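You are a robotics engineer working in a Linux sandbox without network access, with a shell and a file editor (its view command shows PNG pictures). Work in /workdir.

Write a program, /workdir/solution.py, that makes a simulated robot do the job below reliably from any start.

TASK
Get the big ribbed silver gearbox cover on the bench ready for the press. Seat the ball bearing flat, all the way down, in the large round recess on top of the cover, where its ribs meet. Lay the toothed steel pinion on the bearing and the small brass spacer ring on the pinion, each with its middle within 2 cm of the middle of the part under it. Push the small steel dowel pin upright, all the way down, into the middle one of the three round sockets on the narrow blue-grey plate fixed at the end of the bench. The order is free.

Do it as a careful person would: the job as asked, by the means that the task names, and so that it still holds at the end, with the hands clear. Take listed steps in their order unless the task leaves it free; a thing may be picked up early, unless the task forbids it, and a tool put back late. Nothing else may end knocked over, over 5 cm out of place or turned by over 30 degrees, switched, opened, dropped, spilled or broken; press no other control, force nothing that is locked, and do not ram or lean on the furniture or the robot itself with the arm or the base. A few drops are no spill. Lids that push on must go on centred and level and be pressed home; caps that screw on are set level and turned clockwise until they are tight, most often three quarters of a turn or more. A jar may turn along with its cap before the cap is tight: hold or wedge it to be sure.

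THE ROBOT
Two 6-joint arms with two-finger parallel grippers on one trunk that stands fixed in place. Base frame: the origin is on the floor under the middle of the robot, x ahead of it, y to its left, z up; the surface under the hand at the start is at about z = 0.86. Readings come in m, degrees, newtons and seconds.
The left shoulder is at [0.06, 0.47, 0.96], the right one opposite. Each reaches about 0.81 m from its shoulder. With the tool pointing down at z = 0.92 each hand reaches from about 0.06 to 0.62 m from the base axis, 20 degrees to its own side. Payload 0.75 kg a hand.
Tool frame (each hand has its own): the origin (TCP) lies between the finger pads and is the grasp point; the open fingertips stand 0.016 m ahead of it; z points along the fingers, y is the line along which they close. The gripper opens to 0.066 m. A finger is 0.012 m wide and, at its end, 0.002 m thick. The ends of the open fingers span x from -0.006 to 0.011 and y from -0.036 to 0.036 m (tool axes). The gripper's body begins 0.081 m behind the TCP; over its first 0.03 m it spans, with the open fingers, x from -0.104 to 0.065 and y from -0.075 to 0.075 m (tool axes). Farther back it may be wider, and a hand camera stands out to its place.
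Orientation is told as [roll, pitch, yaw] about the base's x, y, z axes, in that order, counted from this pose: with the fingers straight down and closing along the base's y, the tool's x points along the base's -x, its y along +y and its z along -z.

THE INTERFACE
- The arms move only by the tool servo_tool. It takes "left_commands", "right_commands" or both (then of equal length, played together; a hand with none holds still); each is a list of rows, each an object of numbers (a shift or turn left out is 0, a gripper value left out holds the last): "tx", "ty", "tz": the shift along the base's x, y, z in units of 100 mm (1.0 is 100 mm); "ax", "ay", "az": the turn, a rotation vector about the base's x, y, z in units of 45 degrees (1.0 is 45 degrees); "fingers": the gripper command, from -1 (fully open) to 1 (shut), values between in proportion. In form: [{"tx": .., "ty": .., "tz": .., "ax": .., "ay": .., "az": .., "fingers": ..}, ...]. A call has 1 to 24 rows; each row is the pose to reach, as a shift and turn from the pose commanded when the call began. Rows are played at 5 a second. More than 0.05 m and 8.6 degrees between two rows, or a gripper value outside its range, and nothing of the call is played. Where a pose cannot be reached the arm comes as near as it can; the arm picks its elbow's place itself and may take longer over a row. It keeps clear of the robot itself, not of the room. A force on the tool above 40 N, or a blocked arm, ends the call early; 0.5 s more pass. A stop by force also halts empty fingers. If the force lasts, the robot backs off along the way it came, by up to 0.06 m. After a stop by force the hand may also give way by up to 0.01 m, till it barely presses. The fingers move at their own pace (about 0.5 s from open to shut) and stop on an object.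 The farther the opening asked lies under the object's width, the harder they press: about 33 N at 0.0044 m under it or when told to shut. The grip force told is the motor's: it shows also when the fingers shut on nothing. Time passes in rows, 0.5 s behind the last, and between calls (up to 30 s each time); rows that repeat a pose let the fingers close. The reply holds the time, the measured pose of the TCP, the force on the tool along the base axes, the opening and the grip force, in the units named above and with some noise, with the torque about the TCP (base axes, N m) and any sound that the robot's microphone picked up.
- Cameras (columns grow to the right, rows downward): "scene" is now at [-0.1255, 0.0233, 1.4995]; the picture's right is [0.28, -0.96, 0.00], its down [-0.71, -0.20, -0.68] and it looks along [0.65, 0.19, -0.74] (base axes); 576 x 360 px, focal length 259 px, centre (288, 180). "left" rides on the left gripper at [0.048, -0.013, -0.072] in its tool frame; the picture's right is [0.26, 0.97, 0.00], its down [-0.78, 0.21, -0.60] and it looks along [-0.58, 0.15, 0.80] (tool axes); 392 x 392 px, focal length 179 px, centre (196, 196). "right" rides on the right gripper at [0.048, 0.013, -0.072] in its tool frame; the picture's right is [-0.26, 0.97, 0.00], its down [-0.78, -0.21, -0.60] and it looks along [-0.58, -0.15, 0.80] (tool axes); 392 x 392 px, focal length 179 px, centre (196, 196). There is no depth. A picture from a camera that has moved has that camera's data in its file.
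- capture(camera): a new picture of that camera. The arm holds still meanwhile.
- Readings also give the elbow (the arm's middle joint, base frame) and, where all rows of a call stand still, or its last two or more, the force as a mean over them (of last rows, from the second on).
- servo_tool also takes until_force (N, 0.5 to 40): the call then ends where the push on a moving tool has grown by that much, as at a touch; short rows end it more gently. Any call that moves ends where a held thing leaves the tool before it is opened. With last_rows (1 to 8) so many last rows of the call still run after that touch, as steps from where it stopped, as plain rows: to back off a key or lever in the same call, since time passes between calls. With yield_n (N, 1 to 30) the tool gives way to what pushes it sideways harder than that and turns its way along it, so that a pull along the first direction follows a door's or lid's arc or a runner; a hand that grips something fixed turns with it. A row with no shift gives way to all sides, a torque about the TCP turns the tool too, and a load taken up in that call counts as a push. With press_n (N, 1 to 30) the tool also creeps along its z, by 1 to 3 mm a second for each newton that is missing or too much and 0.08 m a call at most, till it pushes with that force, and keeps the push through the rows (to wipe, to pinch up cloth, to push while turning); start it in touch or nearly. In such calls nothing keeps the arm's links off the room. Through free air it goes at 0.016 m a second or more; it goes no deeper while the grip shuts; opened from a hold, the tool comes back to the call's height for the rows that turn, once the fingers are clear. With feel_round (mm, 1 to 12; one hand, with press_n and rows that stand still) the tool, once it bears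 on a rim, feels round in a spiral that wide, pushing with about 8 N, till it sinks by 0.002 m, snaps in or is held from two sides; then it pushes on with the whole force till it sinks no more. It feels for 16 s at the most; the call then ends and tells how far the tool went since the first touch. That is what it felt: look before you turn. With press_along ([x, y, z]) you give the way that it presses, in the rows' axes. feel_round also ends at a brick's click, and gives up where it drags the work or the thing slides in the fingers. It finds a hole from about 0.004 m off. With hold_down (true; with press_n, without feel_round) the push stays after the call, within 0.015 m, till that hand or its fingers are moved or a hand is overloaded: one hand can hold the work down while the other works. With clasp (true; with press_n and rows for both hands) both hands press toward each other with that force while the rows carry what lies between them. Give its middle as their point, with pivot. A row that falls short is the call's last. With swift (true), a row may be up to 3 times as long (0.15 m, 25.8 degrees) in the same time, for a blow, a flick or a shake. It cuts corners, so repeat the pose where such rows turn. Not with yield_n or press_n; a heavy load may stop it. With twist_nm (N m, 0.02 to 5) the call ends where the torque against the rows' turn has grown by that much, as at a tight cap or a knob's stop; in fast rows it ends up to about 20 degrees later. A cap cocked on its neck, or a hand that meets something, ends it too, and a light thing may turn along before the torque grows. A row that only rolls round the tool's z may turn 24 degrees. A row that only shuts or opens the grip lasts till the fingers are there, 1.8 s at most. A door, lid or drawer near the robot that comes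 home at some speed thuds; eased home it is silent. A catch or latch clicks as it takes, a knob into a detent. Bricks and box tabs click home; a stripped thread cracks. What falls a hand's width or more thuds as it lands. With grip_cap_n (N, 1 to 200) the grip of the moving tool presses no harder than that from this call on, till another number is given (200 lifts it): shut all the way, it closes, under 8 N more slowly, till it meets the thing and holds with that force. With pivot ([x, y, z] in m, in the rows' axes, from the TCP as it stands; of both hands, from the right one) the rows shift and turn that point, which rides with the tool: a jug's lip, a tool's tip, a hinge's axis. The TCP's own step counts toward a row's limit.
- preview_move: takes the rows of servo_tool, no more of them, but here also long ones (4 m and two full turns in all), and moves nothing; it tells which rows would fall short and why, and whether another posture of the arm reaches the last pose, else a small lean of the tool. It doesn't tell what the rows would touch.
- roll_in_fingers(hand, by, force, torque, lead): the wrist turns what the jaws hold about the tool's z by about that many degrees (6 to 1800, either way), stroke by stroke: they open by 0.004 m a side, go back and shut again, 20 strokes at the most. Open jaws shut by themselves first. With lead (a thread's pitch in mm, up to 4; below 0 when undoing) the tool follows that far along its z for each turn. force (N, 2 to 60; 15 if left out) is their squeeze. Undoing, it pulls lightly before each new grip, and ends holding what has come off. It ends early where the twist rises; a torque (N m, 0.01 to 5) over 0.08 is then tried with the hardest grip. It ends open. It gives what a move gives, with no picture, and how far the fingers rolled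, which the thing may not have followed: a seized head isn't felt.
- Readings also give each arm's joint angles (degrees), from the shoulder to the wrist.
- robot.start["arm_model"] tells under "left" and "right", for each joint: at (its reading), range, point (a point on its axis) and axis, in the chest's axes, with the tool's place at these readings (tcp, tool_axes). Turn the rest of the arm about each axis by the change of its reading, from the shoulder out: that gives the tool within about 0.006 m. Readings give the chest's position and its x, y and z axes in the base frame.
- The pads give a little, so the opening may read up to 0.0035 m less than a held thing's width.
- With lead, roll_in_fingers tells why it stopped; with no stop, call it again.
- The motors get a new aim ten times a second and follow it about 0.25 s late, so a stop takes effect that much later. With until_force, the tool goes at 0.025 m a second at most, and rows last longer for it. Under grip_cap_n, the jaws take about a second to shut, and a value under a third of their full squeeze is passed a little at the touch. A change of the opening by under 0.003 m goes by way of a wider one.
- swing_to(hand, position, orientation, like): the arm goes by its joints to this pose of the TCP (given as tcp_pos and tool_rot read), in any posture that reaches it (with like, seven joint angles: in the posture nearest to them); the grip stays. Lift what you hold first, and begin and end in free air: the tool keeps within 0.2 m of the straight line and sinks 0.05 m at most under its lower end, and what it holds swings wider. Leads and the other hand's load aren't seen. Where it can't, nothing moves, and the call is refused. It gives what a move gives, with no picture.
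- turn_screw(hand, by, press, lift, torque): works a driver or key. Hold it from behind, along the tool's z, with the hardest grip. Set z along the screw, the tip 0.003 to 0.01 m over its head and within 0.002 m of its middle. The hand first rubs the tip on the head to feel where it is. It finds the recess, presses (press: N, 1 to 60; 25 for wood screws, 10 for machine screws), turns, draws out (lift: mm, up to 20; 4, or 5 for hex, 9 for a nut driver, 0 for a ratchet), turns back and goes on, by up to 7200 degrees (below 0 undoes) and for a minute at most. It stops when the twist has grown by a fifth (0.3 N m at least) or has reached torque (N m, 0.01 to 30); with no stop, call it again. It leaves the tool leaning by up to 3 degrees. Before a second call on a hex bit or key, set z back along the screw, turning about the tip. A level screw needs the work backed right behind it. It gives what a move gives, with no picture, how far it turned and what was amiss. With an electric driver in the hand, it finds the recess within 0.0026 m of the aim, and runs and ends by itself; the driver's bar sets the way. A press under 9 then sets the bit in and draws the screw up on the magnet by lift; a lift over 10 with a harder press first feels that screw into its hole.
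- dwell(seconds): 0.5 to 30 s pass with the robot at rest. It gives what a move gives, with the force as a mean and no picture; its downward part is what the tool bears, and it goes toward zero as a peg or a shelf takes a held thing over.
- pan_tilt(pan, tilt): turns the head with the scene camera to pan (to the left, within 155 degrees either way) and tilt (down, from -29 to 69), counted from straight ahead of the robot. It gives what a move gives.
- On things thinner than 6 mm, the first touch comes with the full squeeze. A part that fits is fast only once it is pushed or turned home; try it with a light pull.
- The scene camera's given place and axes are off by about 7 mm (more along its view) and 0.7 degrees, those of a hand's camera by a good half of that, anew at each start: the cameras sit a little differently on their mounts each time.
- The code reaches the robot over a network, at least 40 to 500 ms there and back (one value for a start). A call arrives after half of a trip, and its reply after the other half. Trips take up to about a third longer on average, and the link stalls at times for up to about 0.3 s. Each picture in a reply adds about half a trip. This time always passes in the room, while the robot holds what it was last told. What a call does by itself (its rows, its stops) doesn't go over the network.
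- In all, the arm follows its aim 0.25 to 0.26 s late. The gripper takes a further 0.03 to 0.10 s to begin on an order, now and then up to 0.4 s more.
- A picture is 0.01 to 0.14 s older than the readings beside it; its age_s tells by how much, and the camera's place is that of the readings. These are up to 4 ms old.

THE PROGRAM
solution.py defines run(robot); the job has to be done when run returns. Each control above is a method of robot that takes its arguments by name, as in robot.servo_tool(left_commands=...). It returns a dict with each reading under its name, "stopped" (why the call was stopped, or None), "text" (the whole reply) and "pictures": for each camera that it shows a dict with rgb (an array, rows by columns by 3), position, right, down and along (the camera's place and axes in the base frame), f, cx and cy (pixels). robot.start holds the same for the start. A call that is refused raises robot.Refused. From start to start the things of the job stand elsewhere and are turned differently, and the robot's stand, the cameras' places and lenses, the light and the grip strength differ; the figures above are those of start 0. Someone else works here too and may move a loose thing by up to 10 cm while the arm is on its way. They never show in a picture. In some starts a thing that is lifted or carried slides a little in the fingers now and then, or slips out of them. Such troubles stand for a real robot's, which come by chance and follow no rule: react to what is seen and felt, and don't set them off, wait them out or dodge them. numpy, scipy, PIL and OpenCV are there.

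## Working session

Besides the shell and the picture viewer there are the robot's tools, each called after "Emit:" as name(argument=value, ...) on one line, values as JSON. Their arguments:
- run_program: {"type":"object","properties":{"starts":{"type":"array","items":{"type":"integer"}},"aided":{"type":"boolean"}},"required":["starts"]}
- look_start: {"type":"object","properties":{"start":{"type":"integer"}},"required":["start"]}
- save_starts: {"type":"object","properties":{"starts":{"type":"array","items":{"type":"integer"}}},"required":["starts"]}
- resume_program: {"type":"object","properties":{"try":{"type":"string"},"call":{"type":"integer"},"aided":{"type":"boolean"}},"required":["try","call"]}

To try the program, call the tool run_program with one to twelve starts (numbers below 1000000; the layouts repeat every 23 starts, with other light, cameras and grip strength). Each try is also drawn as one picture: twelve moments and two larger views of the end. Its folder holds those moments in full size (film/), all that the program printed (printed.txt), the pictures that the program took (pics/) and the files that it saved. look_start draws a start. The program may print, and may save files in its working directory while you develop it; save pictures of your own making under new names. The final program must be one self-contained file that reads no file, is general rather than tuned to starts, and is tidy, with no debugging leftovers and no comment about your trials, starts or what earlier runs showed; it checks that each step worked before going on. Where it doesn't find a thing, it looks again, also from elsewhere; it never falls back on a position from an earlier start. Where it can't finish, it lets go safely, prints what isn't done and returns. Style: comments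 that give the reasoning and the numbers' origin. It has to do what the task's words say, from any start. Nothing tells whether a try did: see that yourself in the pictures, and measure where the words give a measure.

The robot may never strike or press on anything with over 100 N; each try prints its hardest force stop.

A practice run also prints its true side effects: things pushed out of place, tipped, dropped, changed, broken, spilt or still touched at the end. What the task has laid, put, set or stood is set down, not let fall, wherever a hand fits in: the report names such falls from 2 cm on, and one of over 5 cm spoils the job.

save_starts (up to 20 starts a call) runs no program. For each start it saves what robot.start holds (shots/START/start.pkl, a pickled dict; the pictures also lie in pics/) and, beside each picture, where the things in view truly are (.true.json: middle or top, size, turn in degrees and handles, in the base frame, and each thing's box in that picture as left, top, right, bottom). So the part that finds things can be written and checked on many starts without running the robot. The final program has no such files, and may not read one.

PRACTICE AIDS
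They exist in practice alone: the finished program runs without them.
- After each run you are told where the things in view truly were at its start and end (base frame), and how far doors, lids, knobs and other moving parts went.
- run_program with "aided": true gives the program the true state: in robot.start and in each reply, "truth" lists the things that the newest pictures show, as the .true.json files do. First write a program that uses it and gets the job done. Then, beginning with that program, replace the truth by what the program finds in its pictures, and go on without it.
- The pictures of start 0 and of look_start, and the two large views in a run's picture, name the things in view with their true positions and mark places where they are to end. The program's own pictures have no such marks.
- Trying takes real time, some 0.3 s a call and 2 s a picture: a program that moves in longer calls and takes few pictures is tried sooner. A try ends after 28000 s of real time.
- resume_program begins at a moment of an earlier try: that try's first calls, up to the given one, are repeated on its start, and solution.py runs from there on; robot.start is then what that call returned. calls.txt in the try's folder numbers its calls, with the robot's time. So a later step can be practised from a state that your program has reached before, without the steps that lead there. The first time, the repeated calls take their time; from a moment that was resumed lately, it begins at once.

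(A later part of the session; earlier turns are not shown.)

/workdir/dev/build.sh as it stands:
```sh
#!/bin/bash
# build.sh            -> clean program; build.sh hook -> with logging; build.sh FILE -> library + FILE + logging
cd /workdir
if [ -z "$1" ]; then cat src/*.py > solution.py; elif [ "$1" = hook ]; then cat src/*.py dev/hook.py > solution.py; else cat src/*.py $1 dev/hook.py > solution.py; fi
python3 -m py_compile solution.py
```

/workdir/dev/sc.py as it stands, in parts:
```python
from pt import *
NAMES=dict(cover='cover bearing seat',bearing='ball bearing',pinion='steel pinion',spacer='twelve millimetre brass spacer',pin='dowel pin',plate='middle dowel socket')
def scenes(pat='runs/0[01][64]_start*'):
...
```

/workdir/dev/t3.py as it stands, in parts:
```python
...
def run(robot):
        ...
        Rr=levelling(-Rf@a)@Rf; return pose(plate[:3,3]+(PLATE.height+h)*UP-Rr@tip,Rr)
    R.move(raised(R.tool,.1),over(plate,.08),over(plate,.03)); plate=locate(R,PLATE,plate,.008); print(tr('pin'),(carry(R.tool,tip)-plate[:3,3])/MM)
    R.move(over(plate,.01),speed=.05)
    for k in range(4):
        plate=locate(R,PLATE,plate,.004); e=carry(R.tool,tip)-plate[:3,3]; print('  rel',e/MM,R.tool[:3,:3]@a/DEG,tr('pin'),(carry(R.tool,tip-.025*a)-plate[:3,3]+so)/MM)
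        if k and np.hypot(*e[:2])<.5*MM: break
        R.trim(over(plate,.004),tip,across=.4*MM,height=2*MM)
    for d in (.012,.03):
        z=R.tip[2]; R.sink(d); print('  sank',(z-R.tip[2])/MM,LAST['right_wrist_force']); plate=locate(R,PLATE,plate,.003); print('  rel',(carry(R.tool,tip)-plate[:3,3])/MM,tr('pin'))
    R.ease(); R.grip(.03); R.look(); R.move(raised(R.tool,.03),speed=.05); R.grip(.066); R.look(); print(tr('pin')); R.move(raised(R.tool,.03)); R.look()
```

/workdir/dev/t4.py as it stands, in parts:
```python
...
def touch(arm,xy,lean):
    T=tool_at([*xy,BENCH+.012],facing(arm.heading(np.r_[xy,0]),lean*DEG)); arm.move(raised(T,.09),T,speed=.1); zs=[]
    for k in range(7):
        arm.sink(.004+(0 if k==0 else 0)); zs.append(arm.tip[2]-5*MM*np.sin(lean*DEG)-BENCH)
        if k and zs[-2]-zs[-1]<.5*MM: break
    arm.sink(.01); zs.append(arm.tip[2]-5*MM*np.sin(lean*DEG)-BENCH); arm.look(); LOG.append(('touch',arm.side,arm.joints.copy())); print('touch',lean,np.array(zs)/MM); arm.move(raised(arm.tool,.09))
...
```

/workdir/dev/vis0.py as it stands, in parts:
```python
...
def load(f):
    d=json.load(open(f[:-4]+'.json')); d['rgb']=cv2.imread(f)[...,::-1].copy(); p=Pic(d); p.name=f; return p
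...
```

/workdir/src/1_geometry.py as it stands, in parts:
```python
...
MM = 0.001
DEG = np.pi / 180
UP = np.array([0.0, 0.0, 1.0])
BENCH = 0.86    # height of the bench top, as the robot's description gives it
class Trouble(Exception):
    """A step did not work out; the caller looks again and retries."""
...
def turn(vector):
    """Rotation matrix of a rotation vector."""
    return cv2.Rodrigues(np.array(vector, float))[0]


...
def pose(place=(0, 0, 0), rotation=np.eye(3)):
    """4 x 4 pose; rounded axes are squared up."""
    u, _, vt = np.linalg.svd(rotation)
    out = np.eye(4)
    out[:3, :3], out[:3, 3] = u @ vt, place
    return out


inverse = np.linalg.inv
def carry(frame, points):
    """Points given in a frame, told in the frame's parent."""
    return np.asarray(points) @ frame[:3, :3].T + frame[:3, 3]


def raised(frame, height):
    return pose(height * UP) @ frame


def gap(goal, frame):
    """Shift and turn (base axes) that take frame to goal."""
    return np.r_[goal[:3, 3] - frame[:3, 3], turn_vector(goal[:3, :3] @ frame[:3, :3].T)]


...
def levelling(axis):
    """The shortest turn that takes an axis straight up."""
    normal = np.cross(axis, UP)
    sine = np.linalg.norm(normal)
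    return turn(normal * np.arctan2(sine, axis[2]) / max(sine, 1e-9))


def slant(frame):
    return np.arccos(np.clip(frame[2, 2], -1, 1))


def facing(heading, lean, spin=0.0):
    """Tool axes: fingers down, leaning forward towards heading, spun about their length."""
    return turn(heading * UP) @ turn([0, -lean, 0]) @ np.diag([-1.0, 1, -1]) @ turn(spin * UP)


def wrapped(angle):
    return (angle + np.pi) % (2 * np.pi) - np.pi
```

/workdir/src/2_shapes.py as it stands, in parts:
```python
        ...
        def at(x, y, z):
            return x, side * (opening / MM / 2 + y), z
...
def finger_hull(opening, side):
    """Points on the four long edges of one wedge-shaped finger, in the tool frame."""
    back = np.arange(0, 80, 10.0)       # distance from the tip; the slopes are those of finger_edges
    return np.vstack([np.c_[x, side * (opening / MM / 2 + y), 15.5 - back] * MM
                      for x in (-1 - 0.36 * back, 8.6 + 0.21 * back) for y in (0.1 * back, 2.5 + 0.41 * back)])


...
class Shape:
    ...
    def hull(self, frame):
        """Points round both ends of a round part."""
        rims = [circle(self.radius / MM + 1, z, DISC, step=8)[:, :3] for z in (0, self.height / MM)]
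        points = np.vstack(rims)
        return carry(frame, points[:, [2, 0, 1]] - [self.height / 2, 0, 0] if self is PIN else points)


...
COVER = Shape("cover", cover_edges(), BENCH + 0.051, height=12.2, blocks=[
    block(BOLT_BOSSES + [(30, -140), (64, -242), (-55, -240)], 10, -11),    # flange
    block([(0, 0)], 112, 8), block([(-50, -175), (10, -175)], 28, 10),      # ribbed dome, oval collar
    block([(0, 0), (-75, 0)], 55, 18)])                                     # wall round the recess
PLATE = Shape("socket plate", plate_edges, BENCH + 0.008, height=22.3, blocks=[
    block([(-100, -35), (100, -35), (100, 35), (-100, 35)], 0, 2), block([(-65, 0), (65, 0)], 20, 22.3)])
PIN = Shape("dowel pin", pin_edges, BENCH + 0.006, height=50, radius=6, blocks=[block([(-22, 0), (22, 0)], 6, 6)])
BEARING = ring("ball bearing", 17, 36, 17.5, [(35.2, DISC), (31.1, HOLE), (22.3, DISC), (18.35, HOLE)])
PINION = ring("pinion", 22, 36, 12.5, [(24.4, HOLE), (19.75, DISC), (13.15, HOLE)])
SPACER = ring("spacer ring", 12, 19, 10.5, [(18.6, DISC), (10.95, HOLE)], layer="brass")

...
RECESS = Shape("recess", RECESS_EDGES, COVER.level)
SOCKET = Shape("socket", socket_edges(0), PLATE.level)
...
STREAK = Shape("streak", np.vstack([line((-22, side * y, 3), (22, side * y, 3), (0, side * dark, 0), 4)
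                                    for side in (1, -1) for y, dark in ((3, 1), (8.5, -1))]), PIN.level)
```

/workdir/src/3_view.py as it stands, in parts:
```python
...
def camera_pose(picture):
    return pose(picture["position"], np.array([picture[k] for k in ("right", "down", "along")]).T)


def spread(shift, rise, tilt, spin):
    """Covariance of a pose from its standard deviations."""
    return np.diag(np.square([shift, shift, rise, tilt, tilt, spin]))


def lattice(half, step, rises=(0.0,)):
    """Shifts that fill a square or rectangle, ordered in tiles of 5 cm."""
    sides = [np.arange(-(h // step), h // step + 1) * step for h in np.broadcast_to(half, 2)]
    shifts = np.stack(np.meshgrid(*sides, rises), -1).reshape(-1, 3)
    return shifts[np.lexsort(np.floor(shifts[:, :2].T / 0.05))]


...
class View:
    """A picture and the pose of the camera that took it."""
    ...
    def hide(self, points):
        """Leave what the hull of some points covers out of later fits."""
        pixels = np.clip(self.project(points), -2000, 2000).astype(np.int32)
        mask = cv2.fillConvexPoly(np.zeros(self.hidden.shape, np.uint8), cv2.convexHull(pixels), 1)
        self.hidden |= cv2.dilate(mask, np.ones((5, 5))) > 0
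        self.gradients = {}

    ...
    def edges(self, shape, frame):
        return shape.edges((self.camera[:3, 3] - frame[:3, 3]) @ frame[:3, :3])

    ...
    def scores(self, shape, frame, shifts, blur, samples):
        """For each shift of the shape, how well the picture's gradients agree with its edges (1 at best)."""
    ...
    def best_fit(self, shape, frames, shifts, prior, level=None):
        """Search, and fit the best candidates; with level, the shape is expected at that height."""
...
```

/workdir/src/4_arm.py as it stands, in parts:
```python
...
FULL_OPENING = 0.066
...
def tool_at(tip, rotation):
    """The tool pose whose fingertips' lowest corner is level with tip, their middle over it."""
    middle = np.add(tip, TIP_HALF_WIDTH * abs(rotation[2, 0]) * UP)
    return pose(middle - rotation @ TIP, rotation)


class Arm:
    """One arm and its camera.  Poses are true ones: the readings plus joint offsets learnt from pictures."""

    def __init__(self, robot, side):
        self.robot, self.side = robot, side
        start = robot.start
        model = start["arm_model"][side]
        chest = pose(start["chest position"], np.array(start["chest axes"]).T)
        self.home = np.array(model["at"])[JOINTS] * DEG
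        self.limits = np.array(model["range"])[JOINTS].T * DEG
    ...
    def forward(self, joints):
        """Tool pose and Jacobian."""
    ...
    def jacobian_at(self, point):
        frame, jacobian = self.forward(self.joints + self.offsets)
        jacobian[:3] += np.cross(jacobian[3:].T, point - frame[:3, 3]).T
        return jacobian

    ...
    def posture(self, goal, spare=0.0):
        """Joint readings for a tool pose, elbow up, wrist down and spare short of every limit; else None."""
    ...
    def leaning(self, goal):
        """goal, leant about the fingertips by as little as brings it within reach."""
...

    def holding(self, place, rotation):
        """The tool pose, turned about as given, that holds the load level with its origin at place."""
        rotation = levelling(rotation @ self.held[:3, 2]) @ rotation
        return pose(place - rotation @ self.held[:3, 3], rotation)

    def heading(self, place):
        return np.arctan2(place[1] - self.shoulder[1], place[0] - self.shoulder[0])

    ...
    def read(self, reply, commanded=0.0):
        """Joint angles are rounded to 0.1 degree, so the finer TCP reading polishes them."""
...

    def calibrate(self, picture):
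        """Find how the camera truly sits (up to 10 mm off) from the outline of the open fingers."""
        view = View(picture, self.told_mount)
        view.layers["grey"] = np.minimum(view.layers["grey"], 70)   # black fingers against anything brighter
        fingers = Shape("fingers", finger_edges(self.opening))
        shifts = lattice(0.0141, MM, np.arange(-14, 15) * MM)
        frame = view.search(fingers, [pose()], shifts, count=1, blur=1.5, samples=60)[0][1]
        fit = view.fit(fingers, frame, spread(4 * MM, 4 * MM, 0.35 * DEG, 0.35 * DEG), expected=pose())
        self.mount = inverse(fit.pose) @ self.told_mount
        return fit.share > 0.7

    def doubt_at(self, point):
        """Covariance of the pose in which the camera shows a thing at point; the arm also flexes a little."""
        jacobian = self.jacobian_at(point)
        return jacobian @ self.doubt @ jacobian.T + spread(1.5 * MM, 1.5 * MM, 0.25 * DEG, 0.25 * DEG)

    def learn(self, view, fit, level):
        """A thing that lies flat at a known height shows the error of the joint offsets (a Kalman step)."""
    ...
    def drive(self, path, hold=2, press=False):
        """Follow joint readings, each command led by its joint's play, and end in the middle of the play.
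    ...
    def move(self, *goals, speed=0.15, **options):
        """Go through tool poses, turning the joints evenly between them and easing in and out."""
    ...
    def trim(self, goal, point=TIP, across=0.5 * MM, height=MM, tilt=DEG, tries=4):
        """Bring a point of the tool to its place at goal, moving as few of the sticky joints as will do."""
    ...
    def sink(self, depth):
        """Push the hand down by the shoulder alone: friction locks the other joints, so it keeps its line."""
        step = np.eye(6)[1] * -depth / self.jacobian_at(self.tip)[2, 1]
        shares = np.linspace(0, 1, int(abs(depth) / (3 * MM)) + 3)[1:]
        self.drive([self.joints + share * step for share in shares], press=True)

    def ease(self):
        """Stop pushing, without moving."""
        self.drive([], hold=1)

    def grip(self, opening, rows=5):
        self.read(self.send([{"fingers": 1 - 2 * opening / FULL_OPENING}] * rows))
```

```bash
cd /workdir && python3 - <<'E'
s=open('src/4_arm.py').read()
a=s.index('    def holding(self'); b=s.index('    def heading(self')
s=s[:a]+s[b:]
s=s.replace('''class Arm:
''','''def holding(held, place, rotation):
    """The tool pose, turned about as given, that has a frame held in the fingers level at place."""
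    rotation = levelling(rotation @ held[:3, 2]) @ rotation
    return pose(place - rotation @ held[:3, 3], rotation)


class Arm:
''')
open('src/4_arm.py','w').write(s)
E
cat > src/5_plan.py <<'E'
# ---------------------------------------------------------------- planning

# The front of the gripper's body in the tool frame, as the robot's description gives it.
BODY = np.array(list(itertools.product(np.linspace(-104, 65, 9), np.linspace(-75, 75, 9), (-81, -111)))) * MM


def hand_points(opening):
    return np.vstack([BODY, finger_hull(opening, 1), finger_hull(opening, -1)])


def room(points, things):
    """How far each point is from the nearest of some things, given as {shape: pose}; below 0 inside."""
    least = np.full(len(points), np.inf)
    for shape, frame in things.items():
        for corners, margin in shape.blocks:
            corners = carry(frame, corners)
            rays = points[:, None, :2] - corners[:, :2]
            sides = np.roll(corners[:, :2], -1, 0) - corners[:, :2]
            along = np.clip((rays * sides).sum(2) / ((sides ** 2).sum(1) + 1e-12), 0, 1)
            beside = np.linalg.norm(rays - along[..., None] * sides, axis=2).min(1)
            bearings = np.arctan2(rays[..., 1], rays[..., 0])
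            if len(corners) > 2:    # from inside a polygon its corners go once round
                beside[np.abs(wrapped(bearings - np.roll(bearings, 1, 1)).sum(1)) > np.pi] = 0
            least = np.minimum(least, np.maximum(beside - margin, points[:, 2] - corners[:, 2].max()))
    return least


class Grasp:
    """The tool's pose in a part's frame, how deep the tips go, and the opening before and after closing."""

    def __init__(self, tip, rotation, depth, opening, width):
        self.tool = tool_at(tip * MM, rotation)
        self.depth, self.opening, self.width = depth * MM, opening * MM, width * MM


# Bearing and pinion are wider than the gripper opens, so one finger goes into the bore and the two
# pinch the wall.  Lean (degrees), depth, opening, and the width that the gripper then reads (mm).
RING_GRASPS = {BEARING: (20, 10, 34, 20), PINION: (15, 9, 38, 25.5), SPACER: (25, 10, 60, 35)}


def ring_grasps(shape, heading, outward):
    """Ways to take a ring, the best first.  The wall taken is the one that leaves the ring in the camera's view."""
    lean, depth, opening, width = RING_GRASPS[shape]
    wall = 0 if shape is SPACER else -outward * (shape.radius + shape.bore) / 2 / MM
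    for swing, extra in itertools.product((0, -20, 20, -40, 40, -65, 65, -90, 90), (0, 5, 10)):
        rotation = facing(heading + swing * DEG, (lean + extra) * DEG)
        yield Grasp((shape.height / MM - depth) * UP + wall * rotation[:, 1], rotation, depth, opening, width)


def pin_grasps():
    """Ways to take the lying pin by one end, so that it can be stood up.

    The fingers lean 40 degrees along it; spun half a turn they then hold it upright at a lean of 50,
    with the camera looking down into the socket.  The tips stay 1 mm above the bench.
    """
    for lean, opening, end in itertools.product((40, 35, 45), (34, 24), (1, -1)):
        yield Grasp(np.array([-13 * end, 0, -5]), facing(np.pi * (end < 0), lean * DEG), 11, opening, 10)


def spare_pin_grasps():
    """Ways to take the pin just to move it: across its middle, or by its two end faces."""
    for lean, (azimuth, opening, width) in itertools.product(
            (10, 0, 20, 30, 40), ((0, 30, 10), (180, 30, 10), (90, 66, 48), (-90, 66, 48))):
        yield Grasp(np.array([0, 0, -5]), facing(azimuth * DEG, lean * DEG), 11, opening, width)


E
cat > src/6_job.py <<'E'
# --------------------------------------------------------------------- job

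RINGS = (BEARING, PINION, SPACER)
BASE = {BEARING: COVER, PINION: COVER, SPACER: COVER, PIN: PLATE}
STACK_LEVEL = {BEARING: 0.0, PINION: BEARING.height, SPACER: BEARING.height + PINION.height}
PIN_FOOT = pose([PIN.height / 2, 0, 0], turn([0, -np.pi / 2, 0]))   # the pin's free end, z along the pin
HEAD_POSES = [(8, 48), (-12, 52), (28, 52), (8, 62)]                # pan, tilt; the first shows the whole bench
# Least score in the head camera: midway between what the thing and the best look-alike get.
SURVEY_SCORES = {COVER: 0.28, PLATE: 0.62, BEARING: 0.38, PINION: 0.5, SPACER: 0.55, PIN: 0.45}


class NoGrasp(Trouble):
    """The part lies where this arm cannot take it as wanted."""


def spun(frame, degrees):
    return [pose(frame[:3, 3], turn(angle * DEG * UP) @ frame[:3, :3]) for angle in degrees]


class Job:
    def __init__(self, robot):
        self.robot = robot
        self.left, self.right = self.arms = Arm(robot, "left"), Arm(robot, "right")
        self.at = {}        # where the cover, the plate and the parts still to be placed were last seen
        self.placed = {}    # parts seen in their places, with their poses on the cover or the plate
        self.mistaken = []  # (shape, place): the head camera saw it there, but a close look did not

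    def things(self, *but):
        placed = {shape: self.at[BASE[shape]] @ frame for shape, frame in self.placed.items()}
        return {shape: frame for shape, frame in {**self.at, **placed}.items() if shape not in but}

    # Seeing.

    def survey(self):
        """Find everything roughly with the head camera, the arms out of its way."""
        for arm in self.arms:
            self.travel(arm, arm.rest)
        wanted = [shape for shape in SURVEY_SCORES if shape not in self.placed]
        for pan, tilt in HEAD_POSES:
            self.robot.pan_tilt(pan=pan, tilt=tilt)
            picture = self.robot.capture(camera="scene")["pictures"]["scene"]
            view = View(picture, camera_pose(picture))
            for shape in SURVEY_SCORES:
                if shape in wanted:
                    score, frame = max(self.sightings(view, shape), key=lambda sighting: sighting[0])
                    if score > SURVEY_SCORES[shape]:
                        self.at[shape] = frame
                        wanted.remove(shape)
                if shape in self.at and shape not in wanted:    # its ribs and rims would pass for smaller things
                    view.hide(np.vstack([carry(self.at[shape], corners) for corners, _ in shape.blocks]))
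            if not wanted:
                return

    def sightings(self, view, shape):
        """Candidates for a thing anywhere within the arms' reach, with their scores."""
        def search(model, frames, shifts, count):
            return view.search(model, frames, shifts, count, apart=0.02, blur=0.6, samples=60 if count > 1 else 150)

        middle, bench = pose([0.45, 0.15, shape.level]), lattice((0.3, 0.5), 2 * MM)
        if shape in RINGS:
            found = search(shape, [middle], bench, 8)
        elif shape is PIN:
            found = search(STREAK, spun(middle, range(0, 180, 15)), bench, 8)
        else:
            keys = [frame for _, frame in search(RECESS if shape is COVER else SOCKET, [middle], bench, 8)]
            found = [search(shape, spun(key, range(0, 360, 2)), lattice(4.1 * MM, 2 * MM), 1)[0] for key in keys]
            if shape in self.at:    # the recess may be covered by now
                found += search(shape, spun(self.at[shape], range(-6, 7, 2)), lattice(0.13, 2 * MM), 1)
        return [(score * 0.75 ** sum(other is shape and np.linalg.norm(place - frame[:2, 3]) < 0.03
                                     for other, place in self.mistaken), frame) for score, frame in found]

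    def locate(self, arm, shape, half, view=None):
        """Fit a thing that lies flat within half of where it was last seen; False if it is not there."""
        view = view or self.look(arm)
        for other, frame in self.things(shape, COVER, PLATE, arm.load).items():
            if other in self.placed:
                view.hide(other.hull(frame))
        guess = self.at[shape]
        guess = pose([*guess[:2, 3], shape.level], levelling(guess[:3, 2]) @ guess[:3, :3])
        prior = spread(0.05, 0, 0, 10 * DEG)
        prior[2:5, 2:5] = arm.doubt_at(guess[:3, 3])[2:5, 2:5]
        rises = np.arange(-(steps := int(np.sqrt(prior[2, 2]) / (1.5 * MM))), steps + 1) * 3 * MM
        swing = 0 if shape is not PIN else 20 if half > 0.02 else 5
        fit = view.best_fit(shape, spun(guess, range(-swing, swing + 1, 5)), lattice(half, 1.5 * MM, rises),
                            prior, shape.level)
        if fit.good:
            arm.learn(view, fit, shape.level)
            self.at[shape] = fit.pose
        return fit.good

    def relocate(self, arm, shape, half=0.012):
        if not self.locate(arm, shape, half):
            raise Trouble(f"the {shape.name} is not where it was")

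    def look(self, arm):
        """A picture from the hand, in which what it holds is first measured again: it may have slid."""
        view = arm.look()
        if arm.load:
            guess = arm.tool @ arm.held
            prior = spread(3 * MM, 3 * MM, 4 * DEG, 4 * DEG)
            fit = view.best_fit(arm.load, [guess], lattice(6.1 * MM, 1.5 * MM, np.arange(-9, 4, 1.5) * MM), prior)
            if not fit.good:
                raise Trouble(f"the {arm.load.name} is no longer held as it was")
            arm.held = inverse(arm.tool) @ fit.pose
            view.hide(arm.load.hull(fit.pose))
        return view

    def anchor(self, arm):
        """Look at the cover (left arm) or the plate (right arm), and shift the rough map to agree with it."""
        base = COVER if arm is self.left else PLATE
        before = self.at[base]
        heading = arm.heading(before[:3, 3])
        if base is COVER:
            views = [(0.04, 0.11, facing(heading, 10 * DEG))]
        else:   # the plate is small, so it takes two ways of holding the wrist to tell its joints' offsets apart
            views = [(0.02, 0.13, facing(heading - 15 * DEG, 50 * DEG, np.pi)),
                     (0.06, 0.11, facing(heading, 20 * DEG))]
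        for back, height, rotation in views:
            tip = self.at[base][:3, 3] + turn(heading * UP) @ [-back, 0, height]
            self.travel(arm, arm.leaning(tool_at(tip, rotation)))
            if not self.locate(arm, base, 0.045):
                self.mistaken.append((base, before[:2, 3]))
                raise Trouble(f"the {base.name} is not where the head camera showed it")
        for shape in self.at.keys() - {base}:
            self.at[shape] = pose(self.at[base][:3, 3] - before[:3, 3]) @ self.at[shape]

    def find(self, arm, shape):
        """Look at a part from 8 cm above."""
        place = self.at[shape][:3, 3]
        self.travel(arm, arm.leaning(tool_at(place + 0.08 * UP, facing(arm.heading(place), 18 * DEG))))
        if not self.locate(arm, shape, 0.035):
            self.mistaken.append((shape, place[:2]))
            raise Trouble(f"the {shape.name} is not where the head camera showed it")

    # Moving.

    def travel(self, arm, goal, speed=0.15):
        """Go up till the way is clear by 15 mm, across, and down to goal."""
        points = hand_points(arm.opening)
        if arm.load:
            points = np.vstack([points, arm.load.hull(arm.held)])
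        things, ends = self.things(arm.load), (arm.tool, goal)
        for level in min(end[2, 3] for end in ends) + np.arange(0, 0.25, 0.01):
            stops = [arm.leaning(raised(end, max(level - end[2, 3], 0))) for end in ends]
            way = np.linspace(arm.posture(stops[0]), arm.posture(stops[1]), 20) + arm.offsets
            swept = np.vstack([carry(arm.forward(joints)[0], points) for joints in way])
            # Whatever else lies on the bench, such as the sponge, is at most 35 mm high.
            if swept[:, 2].min() > BENCH + 0.04 and room(swept, things).min() > 0.015:
                arm.move(*stops, speed=speed)
                if np.abs(gap(goal, stops[1])).max() > MM:
                    arm.move(goal, speed=0.08)
                return
        raise Trouble(f"the {arm.side} arm finds no clear way")

    def choose(self, arm, shape, grasps):
        """The first grasp in reach that leaves the hand 6 mm of room, else the roomiest that does not touch."""
        best, most = None, MM
        for grasp in grasps:
            tool = self.at[shape] @ grasp.tool
            if all(arm.posture(raised(tool, rise), 3 * DEG) is not None for rise in (0, 0.04)):
                space = room(carry(tool, hand_points(grasp.opening)), self.things(shape)).min()
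                if space > 6 * MM:
                    return grasp
                if space > most:
                    best, most = grasp, space
        if best is None:
            raise NoGrasp(f"the {arm.side} hand cannot get at the {shape.name}")
        return best

    def pick(self, arm, shape, grasps):
        self.find(arm, shape)
        grasp = self.choose(arm, shape, grasps)

        def over(height):
            return raised(self.at[shape] @ grasp.tool, height)

        arm.grip(grasp.opening, 3)
        self.travel(arm, over(grasp.depth + 0.016))
        self.relocate(arm, shape)
        arm.trim(over(grasp.depth + 0.006), across=MM, height=2 * MM)
        arm.move(over(2 * MM), speed=0.03)
        self.relocate(arm, shape, 0.005)
        arm.trim(over(0), across=MM)
        held = inverse(arm.tool) @ self.at[shape]
        arm.grip(0, 8)
        if abs(arm.opening - grasp.width) > 4 * MM:
            raise Trouble(f"the fingers did not close on the {shape.name} as they should")
        if shape is PIN and held[2, 0] < 0:     # let the pin's x point away from the hand
            held = held @ pose(rotation=turn(np.pi * UP))
        arm.load, arm.held = shape, held
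        self.look(arm)
        arm.move(raised(arm.tool, 0.035), speed=0.06)
        self.look(arm)

    def release(self, arm, way=UP):
        """Open just enough to come free, and draw the hand off."""
        arm.ease()
        arm.grip(min(arm.opening + 0.012, FULL_OPENING))
        self.at[arm.load], arm.load = arm.tool @ arm.held, None
        arm.move(arm.leaning(pose(0.03 * way) @ arm.tool), speed=0.05)
        arm.grip(FULL_OPENING, 3)

    def align(self, arm, base, goal, foot, tolerance):
        """Trim till the foot of the load is over its place.  goal() is the tool's pose for that, as last seen."""
        for attempt in range(6):
            self.relocate(arm, base)
            held = arm.held @ foot
            if attempt and np.hypot(*gap(goal() @ held, arm.tool @ held)[:2]) < tolerance:
                return
            arm.trim(goal(), held[:3, 3], across=0.7 * tolerance, height=2 * MM)

    # The four steps.

    def stack(self, shape):
        arm = self.left
        self.anchor(arm)
        self.pick(arm, shape, list(ring_grasps(shape, arm.heading(self.at[shape][:3, 3]), arm.outward)))
        nominal = facing(arm.heading(self.at[COVER][:3, 3]), 20 * DEG)
        towards_fingers = -nominal[:, 1]

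        def over(height):
            place = self.at[COVER][:3, 3] + height * UP
            if shape is not BEARING:
                return holding(arm.held, place, nominal)
            # The outer finger meets the rim before the bearing is down.  Tipped by 4.5 degrees it reaches the
            # floor with its far edge, finds the recess more easily, and is still too flat to jam in it.
            place = place + 1.5 * MM * towards_fingers
            tipped = pose(place, turn(4.5 * DEG * np.cross(towards_fingers, UP))) @ pose(-place)
            return tipped @ holding(arm.held, place, nominal)

        top = max(STACK_LEVEL[shape], COVER.height)
        self.travel(arm, arm.leaning(over(top + 0.016)), speed=0.12)
        self.align(arm, COVER, lambda: over(top + 0.007), pose(), 0.7 * MM if shape is BEARING else 2 * MM)

        def height():
            return (arm.tool @ arm.held)[2, 3] - self.at[COVER][2, 3]

        if shape is BEARING:
            arm.sink(height() - 0.011)
            arm.ease()
            self.relocate(arm, COVER)
            arm.swing(-3 * MM * towards_fingers)
        arm.sink(height() - STACK_LEVEL[shape] + 0.008)
        self.relocate(arm, COVER)
        self.release(arm)
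        self.inspect(arm, shape, pose(STACK_LEVEL[shape] * UP))

    def stand_pin(self):
        arm = self.right
        self.anchor(arm)
        self.pick(arm, PIN, list(pin_grasps()))
        nominal = facing(arm.heading(self.at[PLATE][:3, 3]) - 15 * DEG, 50 * DEG, np.pi)

        def over(height):
            return holding(arm.held @ PIN_FOOT, self.at[PLATE][:3, 3] + height * UP, nominal)

        def height():
            return (arm.tool @ arm.held @ PIN_FOOT)[2, 3] - self.at[PLATE][2, 3]

        self.travel(arm, over(PLATE.height + 0.018), speed=0.12)
        self.align(arm, PLATE, lambda: over(PLATE.height + 0.004), PIN_FOOT, 0.6 * MM)
        arm.sink(0.012)
        self.relocate(arm, PLATE)
        arm.sink(height() + 0.012)
        self.relocate(arm, PLATE)
        self.release(arm, -arm.tool[:3, 2])
        self.inspect(arm, PIN, inverse(self.at[PLATE]) @ self.at[PIN])

    def inspect(self, arm, shape, expected):
        """Measure a part that has been let go against the cover or the plate."""
        base, view = BASE[shape], arm.look()
        fit = view.best_fit(shape, [self.at[base] @ expected], lattice(9.1 * MM, 1.5 * MM, np.arange(-6, 10, 3) * MM),
                            spread(5 * MM, 5 * MM, 5 * DEG, 5 * DEG))
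        seen = inverse(arm.tool) @ fit.pose
        view.hide(shape.hull(fit.pose))
        if not (fit.good and self.locate(arm, base, 0.012, view)):
            raise Trouble(f"the {shape.name} is not seen in its place")
        self.placed[shape] = inverse(self.at[base]) @ arm.tool @ seen
        del self.at[shape]

    def recover(self):
        for arm in self.arms:
            if arm.load:
                raise SystemExit("holding")
            if arm.tip[2] < 1.0:
                arm.move(arm.leaning(raised(arm.tool, 0.04)), speed=0.05)
            arm.grip(FULL_OPENING, 3)
        self.survey()

    def work(self):
        for arm in self.arms:
            arm.calibrate(self.robot.start["pictures"][arm.side])
        self.survey()
        for _ in range(8):
            todo = [shape for shape in BASE if shape not in self.placed]
            if not todo:
                break
            try:
                self.stand_pin() if todo[0] is PIN else self.stack(todo[0])
            except Trouble as trouble:
                print(trouble)
                self.recover()
            if todo[0] is SPACER:
                self.travel(self.left, self.left.rest)
        for arm in self.arms:
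            self.travel(arm, arm.rest)


def run(robot):
    Job(robot).work()
E
python3 - <<'E'
s=open('/workdir/src/4_arm.py').read()
s=s.replace('''    def ease(self):''','''    def swing(self, shift):
        """Push the hand sideways by the waist alone."""
        slope = self.jacobian_at(self.tip)[:3, 0]
        step = np.eye(6)[0] * (shift @ slope) / (slope @ slope)
        self.drive([self.joints + step / 2, self.joints + step], press=True)

    def ease(self):''')
open('/workdir/src/4_arm.py','w').write(s)
E
cat > dev/hook.py <<'E'

# ---- dev hook
import pickle, traceback, time
np.set_printoptions(precision=1,suppress=True,linewidth=200)
LOG=[];TRUTH={};LAST={};OUT=[];NC=[0]
D6=np.repeat([MM,DEG],3)
def say(*a): OUT.append('%3d '%NC[0]+' '.join(str(x) for x in a))
_print=print
def print(*a): say('!!',*a); _print(NC[0],*a)
class Spy:
    def __init__(s,r):
        s._r=r; s.start=r.start; s.Refused=r.Refused; s._take('start',{},r.start)
    def _take(s,n,kw,rep):
        for t in rep.get('truth') or []: TRUTH[t['name']]=t
        LAST.update(rep); LOG.append(('call',n,kw,dict(rep)))
        if rep.get('stopped'): say('  [stop]',rep['stopped'])
    def __getattr__(s,n):
        def f(**kw):
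            rep=getattr(s._r,n)(**kw); NC[0]+=1; s._take(n,kw,rep); return rep
        return f
NAMES={'cover':'cover bearing seat','ball bearing':'ball bearing','pinion':'steel pinion','spacer ring':'twelve millimetre brass spacer','dowel pin':'dowel pin','socket plate':'middle dowel socket'}
def tr(shape):
    t=TRUTH.get(NAMES.get(shape.name)); return 'T%s/%s'%(t.get('centre',t.get('top')),t.get('tilt')) if t else ''
def fr(f,shape=None): return '%s %.1f'%(f[:3,3]/MM,slant(f)/DEG)+(' x%s'%(f[:3,0]/DEG) if shape is PIN else '')
_bf=View.best_fit
def _spyfit(self,shape,frames,*a,**k):
    f=_bf(self,shape,frames,*a,**k); LOG.append(('fit',shape.name,self.edges(shape,f.pose).astype(np.float32),inverse(self.camera)@f.pose,f.share,f.hits,np.packbits(self.hidden),self.camera.copy(),frames[len(frames)//2],NC[0]))
    say('   fit',shape.name,'%.2f/%d'%(f.share,f.hits),fr(f.pose,shape),'d',gap(f.pose,frames[len(frames)//2])/D6,tr(shape)); return f
View.best_fit=_spyfit
def wrap(cls,name,before=None,after=None):
    old=getattr(cls,name)
    def new(self,*a,**k):
        if before: before(self,*a,**k)
        r=old(self,*a,**k)
        if after: after(self,r,*a,**k)
        return r
    setattr(cls,name,new)
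def _rel(job,r,arm,shape,*a,**k):
    if arm.load and r:
        e=arm.tool@arm.held@(PIN_FOOT if arm.load is PIN else pose()); say('     rel',(e[:3,3]-job.at[shape][:3,3])/MM,e[:2,2]/DEG,'w %.1f'%(arm.opening/MM),'F',LAST.get(arm.side+'_wrist_force'))
wrap(Job,'locate',after=_rel)
wrap(Job,'survey',after=lambda j,r:say('survey',*['%s %s'%(s.name[:6],np.round(f[:2,3]/MM)) for s,f in j.at.items()]))
wrap(Job,'anchor',after=lambda j,r,arm:say('anchor',arm.side,arm.offsets/DEG,'sd',np.sqrt(np.diag(arm.doubt))/DEG))
wrap(Job,'choose',after=lambda j,g,arm,shape,gs:say('grasp',shape.name,list(gs).index(g),'room %.0f'%(room(carry(j.at[shape]@g.tool,hand_points(g.opening)),j.things(shape)).min()/MM)))
wrap(Job,'inspect',after=lambda j,r,arm,shape,*a:say('PLACED',shape.name,fr(j.placed[shape],shape) if shape in j.placed else 'no',tr(shape)))
wrap(Arm,'calibrate',after=lambda a,r,p:say('mount',r,gap(a.mount,a.told_mount)/D6))
wrap(Arm,'grip',after=lambda a,r,o,*k:say('   grip w %.1f'%(a.opening/MM),'tip',a.tip/MM) if o==0 else None)
wrap(Arm,'sink',before=lambda a,d,*k,**kw:setattr(a,'_z',a.tip[2]),after=lambda a,r,d,*k,**kw:say('   sink %.1f -> %.1f'%(d/MM,(a._z-a.tip[2])/MM),LAST.get(a.side+'_wrist_force')))
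_run=run
def run(robot):
    t=time.process_time()
    try: _run(Spy(robot))
    except BaseException: _print(traceback.format_exc()[-600:]); say(traceback.format_exc())
    _print('calls',NC[0],'t %.0f cpu %.0f'%(LAST['t'],time.process_time()-t))
    open('trace.txt','w').write('\n'.join(OUT)+'\n'); pickle.dump(LOG,open('log.pkl','wb'))
E
dev/build.sh hook
```

```text
(no output)
```

Emit:
run_program(starts=[2], aided=true)

```text
start 2: the program ran to its end; ended at 205 s after 117 calls; force stops 0; side effects: spacer is still touched; picture: runs/015_start2/film.png
truly, at the start (base frame, m): ball bearing middle [0.353, 0.206, 0.868], turned -180.0 degrees; cover bearing seat top [0.57, 0.22, 0.911], turned -44.0 degrees; steel pinion middle [0.327, 0.375, 0.871], turned -58.0 degrees; twelve millimetre brass spacer middle [0.362, 0.034, 0.866], turned 144.0 degrees; dowel pin middle [0.445, -0.06, 0.866], turned -90.0 degrees; middle dowel socket top [0.63, -0.15, 0.868], turned -90.0 degrees; gearbox cover middle [0.575, 0.171, 0.895], turned -90.0 degrees; upper bench drawer middle [0.439, 0.147, 0.713], slid to 0.0 (shut 0.0, open 0.38)
truly, at the end (base frame, m): ball bearing middle [0.57, 0.22, 0.92], turned -157.0 degrees; cover bearing seat top [0.57, 0.22, 0.911], turned -44.0 degrees; steel pinion middle [0.571, 0.219, 0.94], turned -66.0 degrees; twelve millimetre brass spacer middle [0.567, 0.22, 0.957], turned 172.0 degrees; dowel pin middle [0.445, -0.06, 0.866], turned -90.0 degrees; middle dowel socket top [0.63, -0.15, 0.868], turned -90.0 degrees; gearbox cover middle [0.575, 0.171, 0.895], turned -90.0 degrees; upper bench drawer middle [0.439, 0.147, 0.713], slid to 0.0 (shut 0.0, open 0.38); sponge middle [0.45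, 0.55, 0.876]; gauge plunger middle [0.75, 0.58, 1.006], slid to -0.0 (shut 0.0, open 0.035); lower bench drawer middle [0.439, 0.147, 0.556], slid to 0.0 (shut 0.0, open 0.38)
truly, parts that move: upper bench drawer slides from 0 (shut) to 380 (open) mm: 0 at the start, 0 to 0 on the way, 0 at the end; gauge plunger slides from 0 (shut) to 35 (open) mm: -0 at the start, -0 to -0 on the way, -0 at the end; lower bench drawer slides from 0 (shut) to 380 (open) mm: 0 at the start, 0 to 0 on the way, 0 at the end
12 the ball bearing is not where it was
117 the spacer ring is no longer held as it was
, in look
    raise Trouble(f"the {arm.load.name} is no longer held as it was")
<run_path>.Trouble: the spacer ring is no longer held as it was

During handling of the above exception, another exception occurred:

Traceback (most recent call last):
  File "solution.py", line 1097, in run
    try: _run(Spy(robot))
         ~~~~^^^^^^^^^^^^
  File "solution.py", line 1045, in run
    Job(robot).work()
    ~~~~~~~~~~~~~~~^^
  File "solution.py", line 1037, in work
    self.recover()
    ~~~~~~~~~~~~^^
  File "solution.py", line 1019, in recover
    raise SystemExit("holding")
SystemExit: holding

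calls 117 t 205 cpu 26
```

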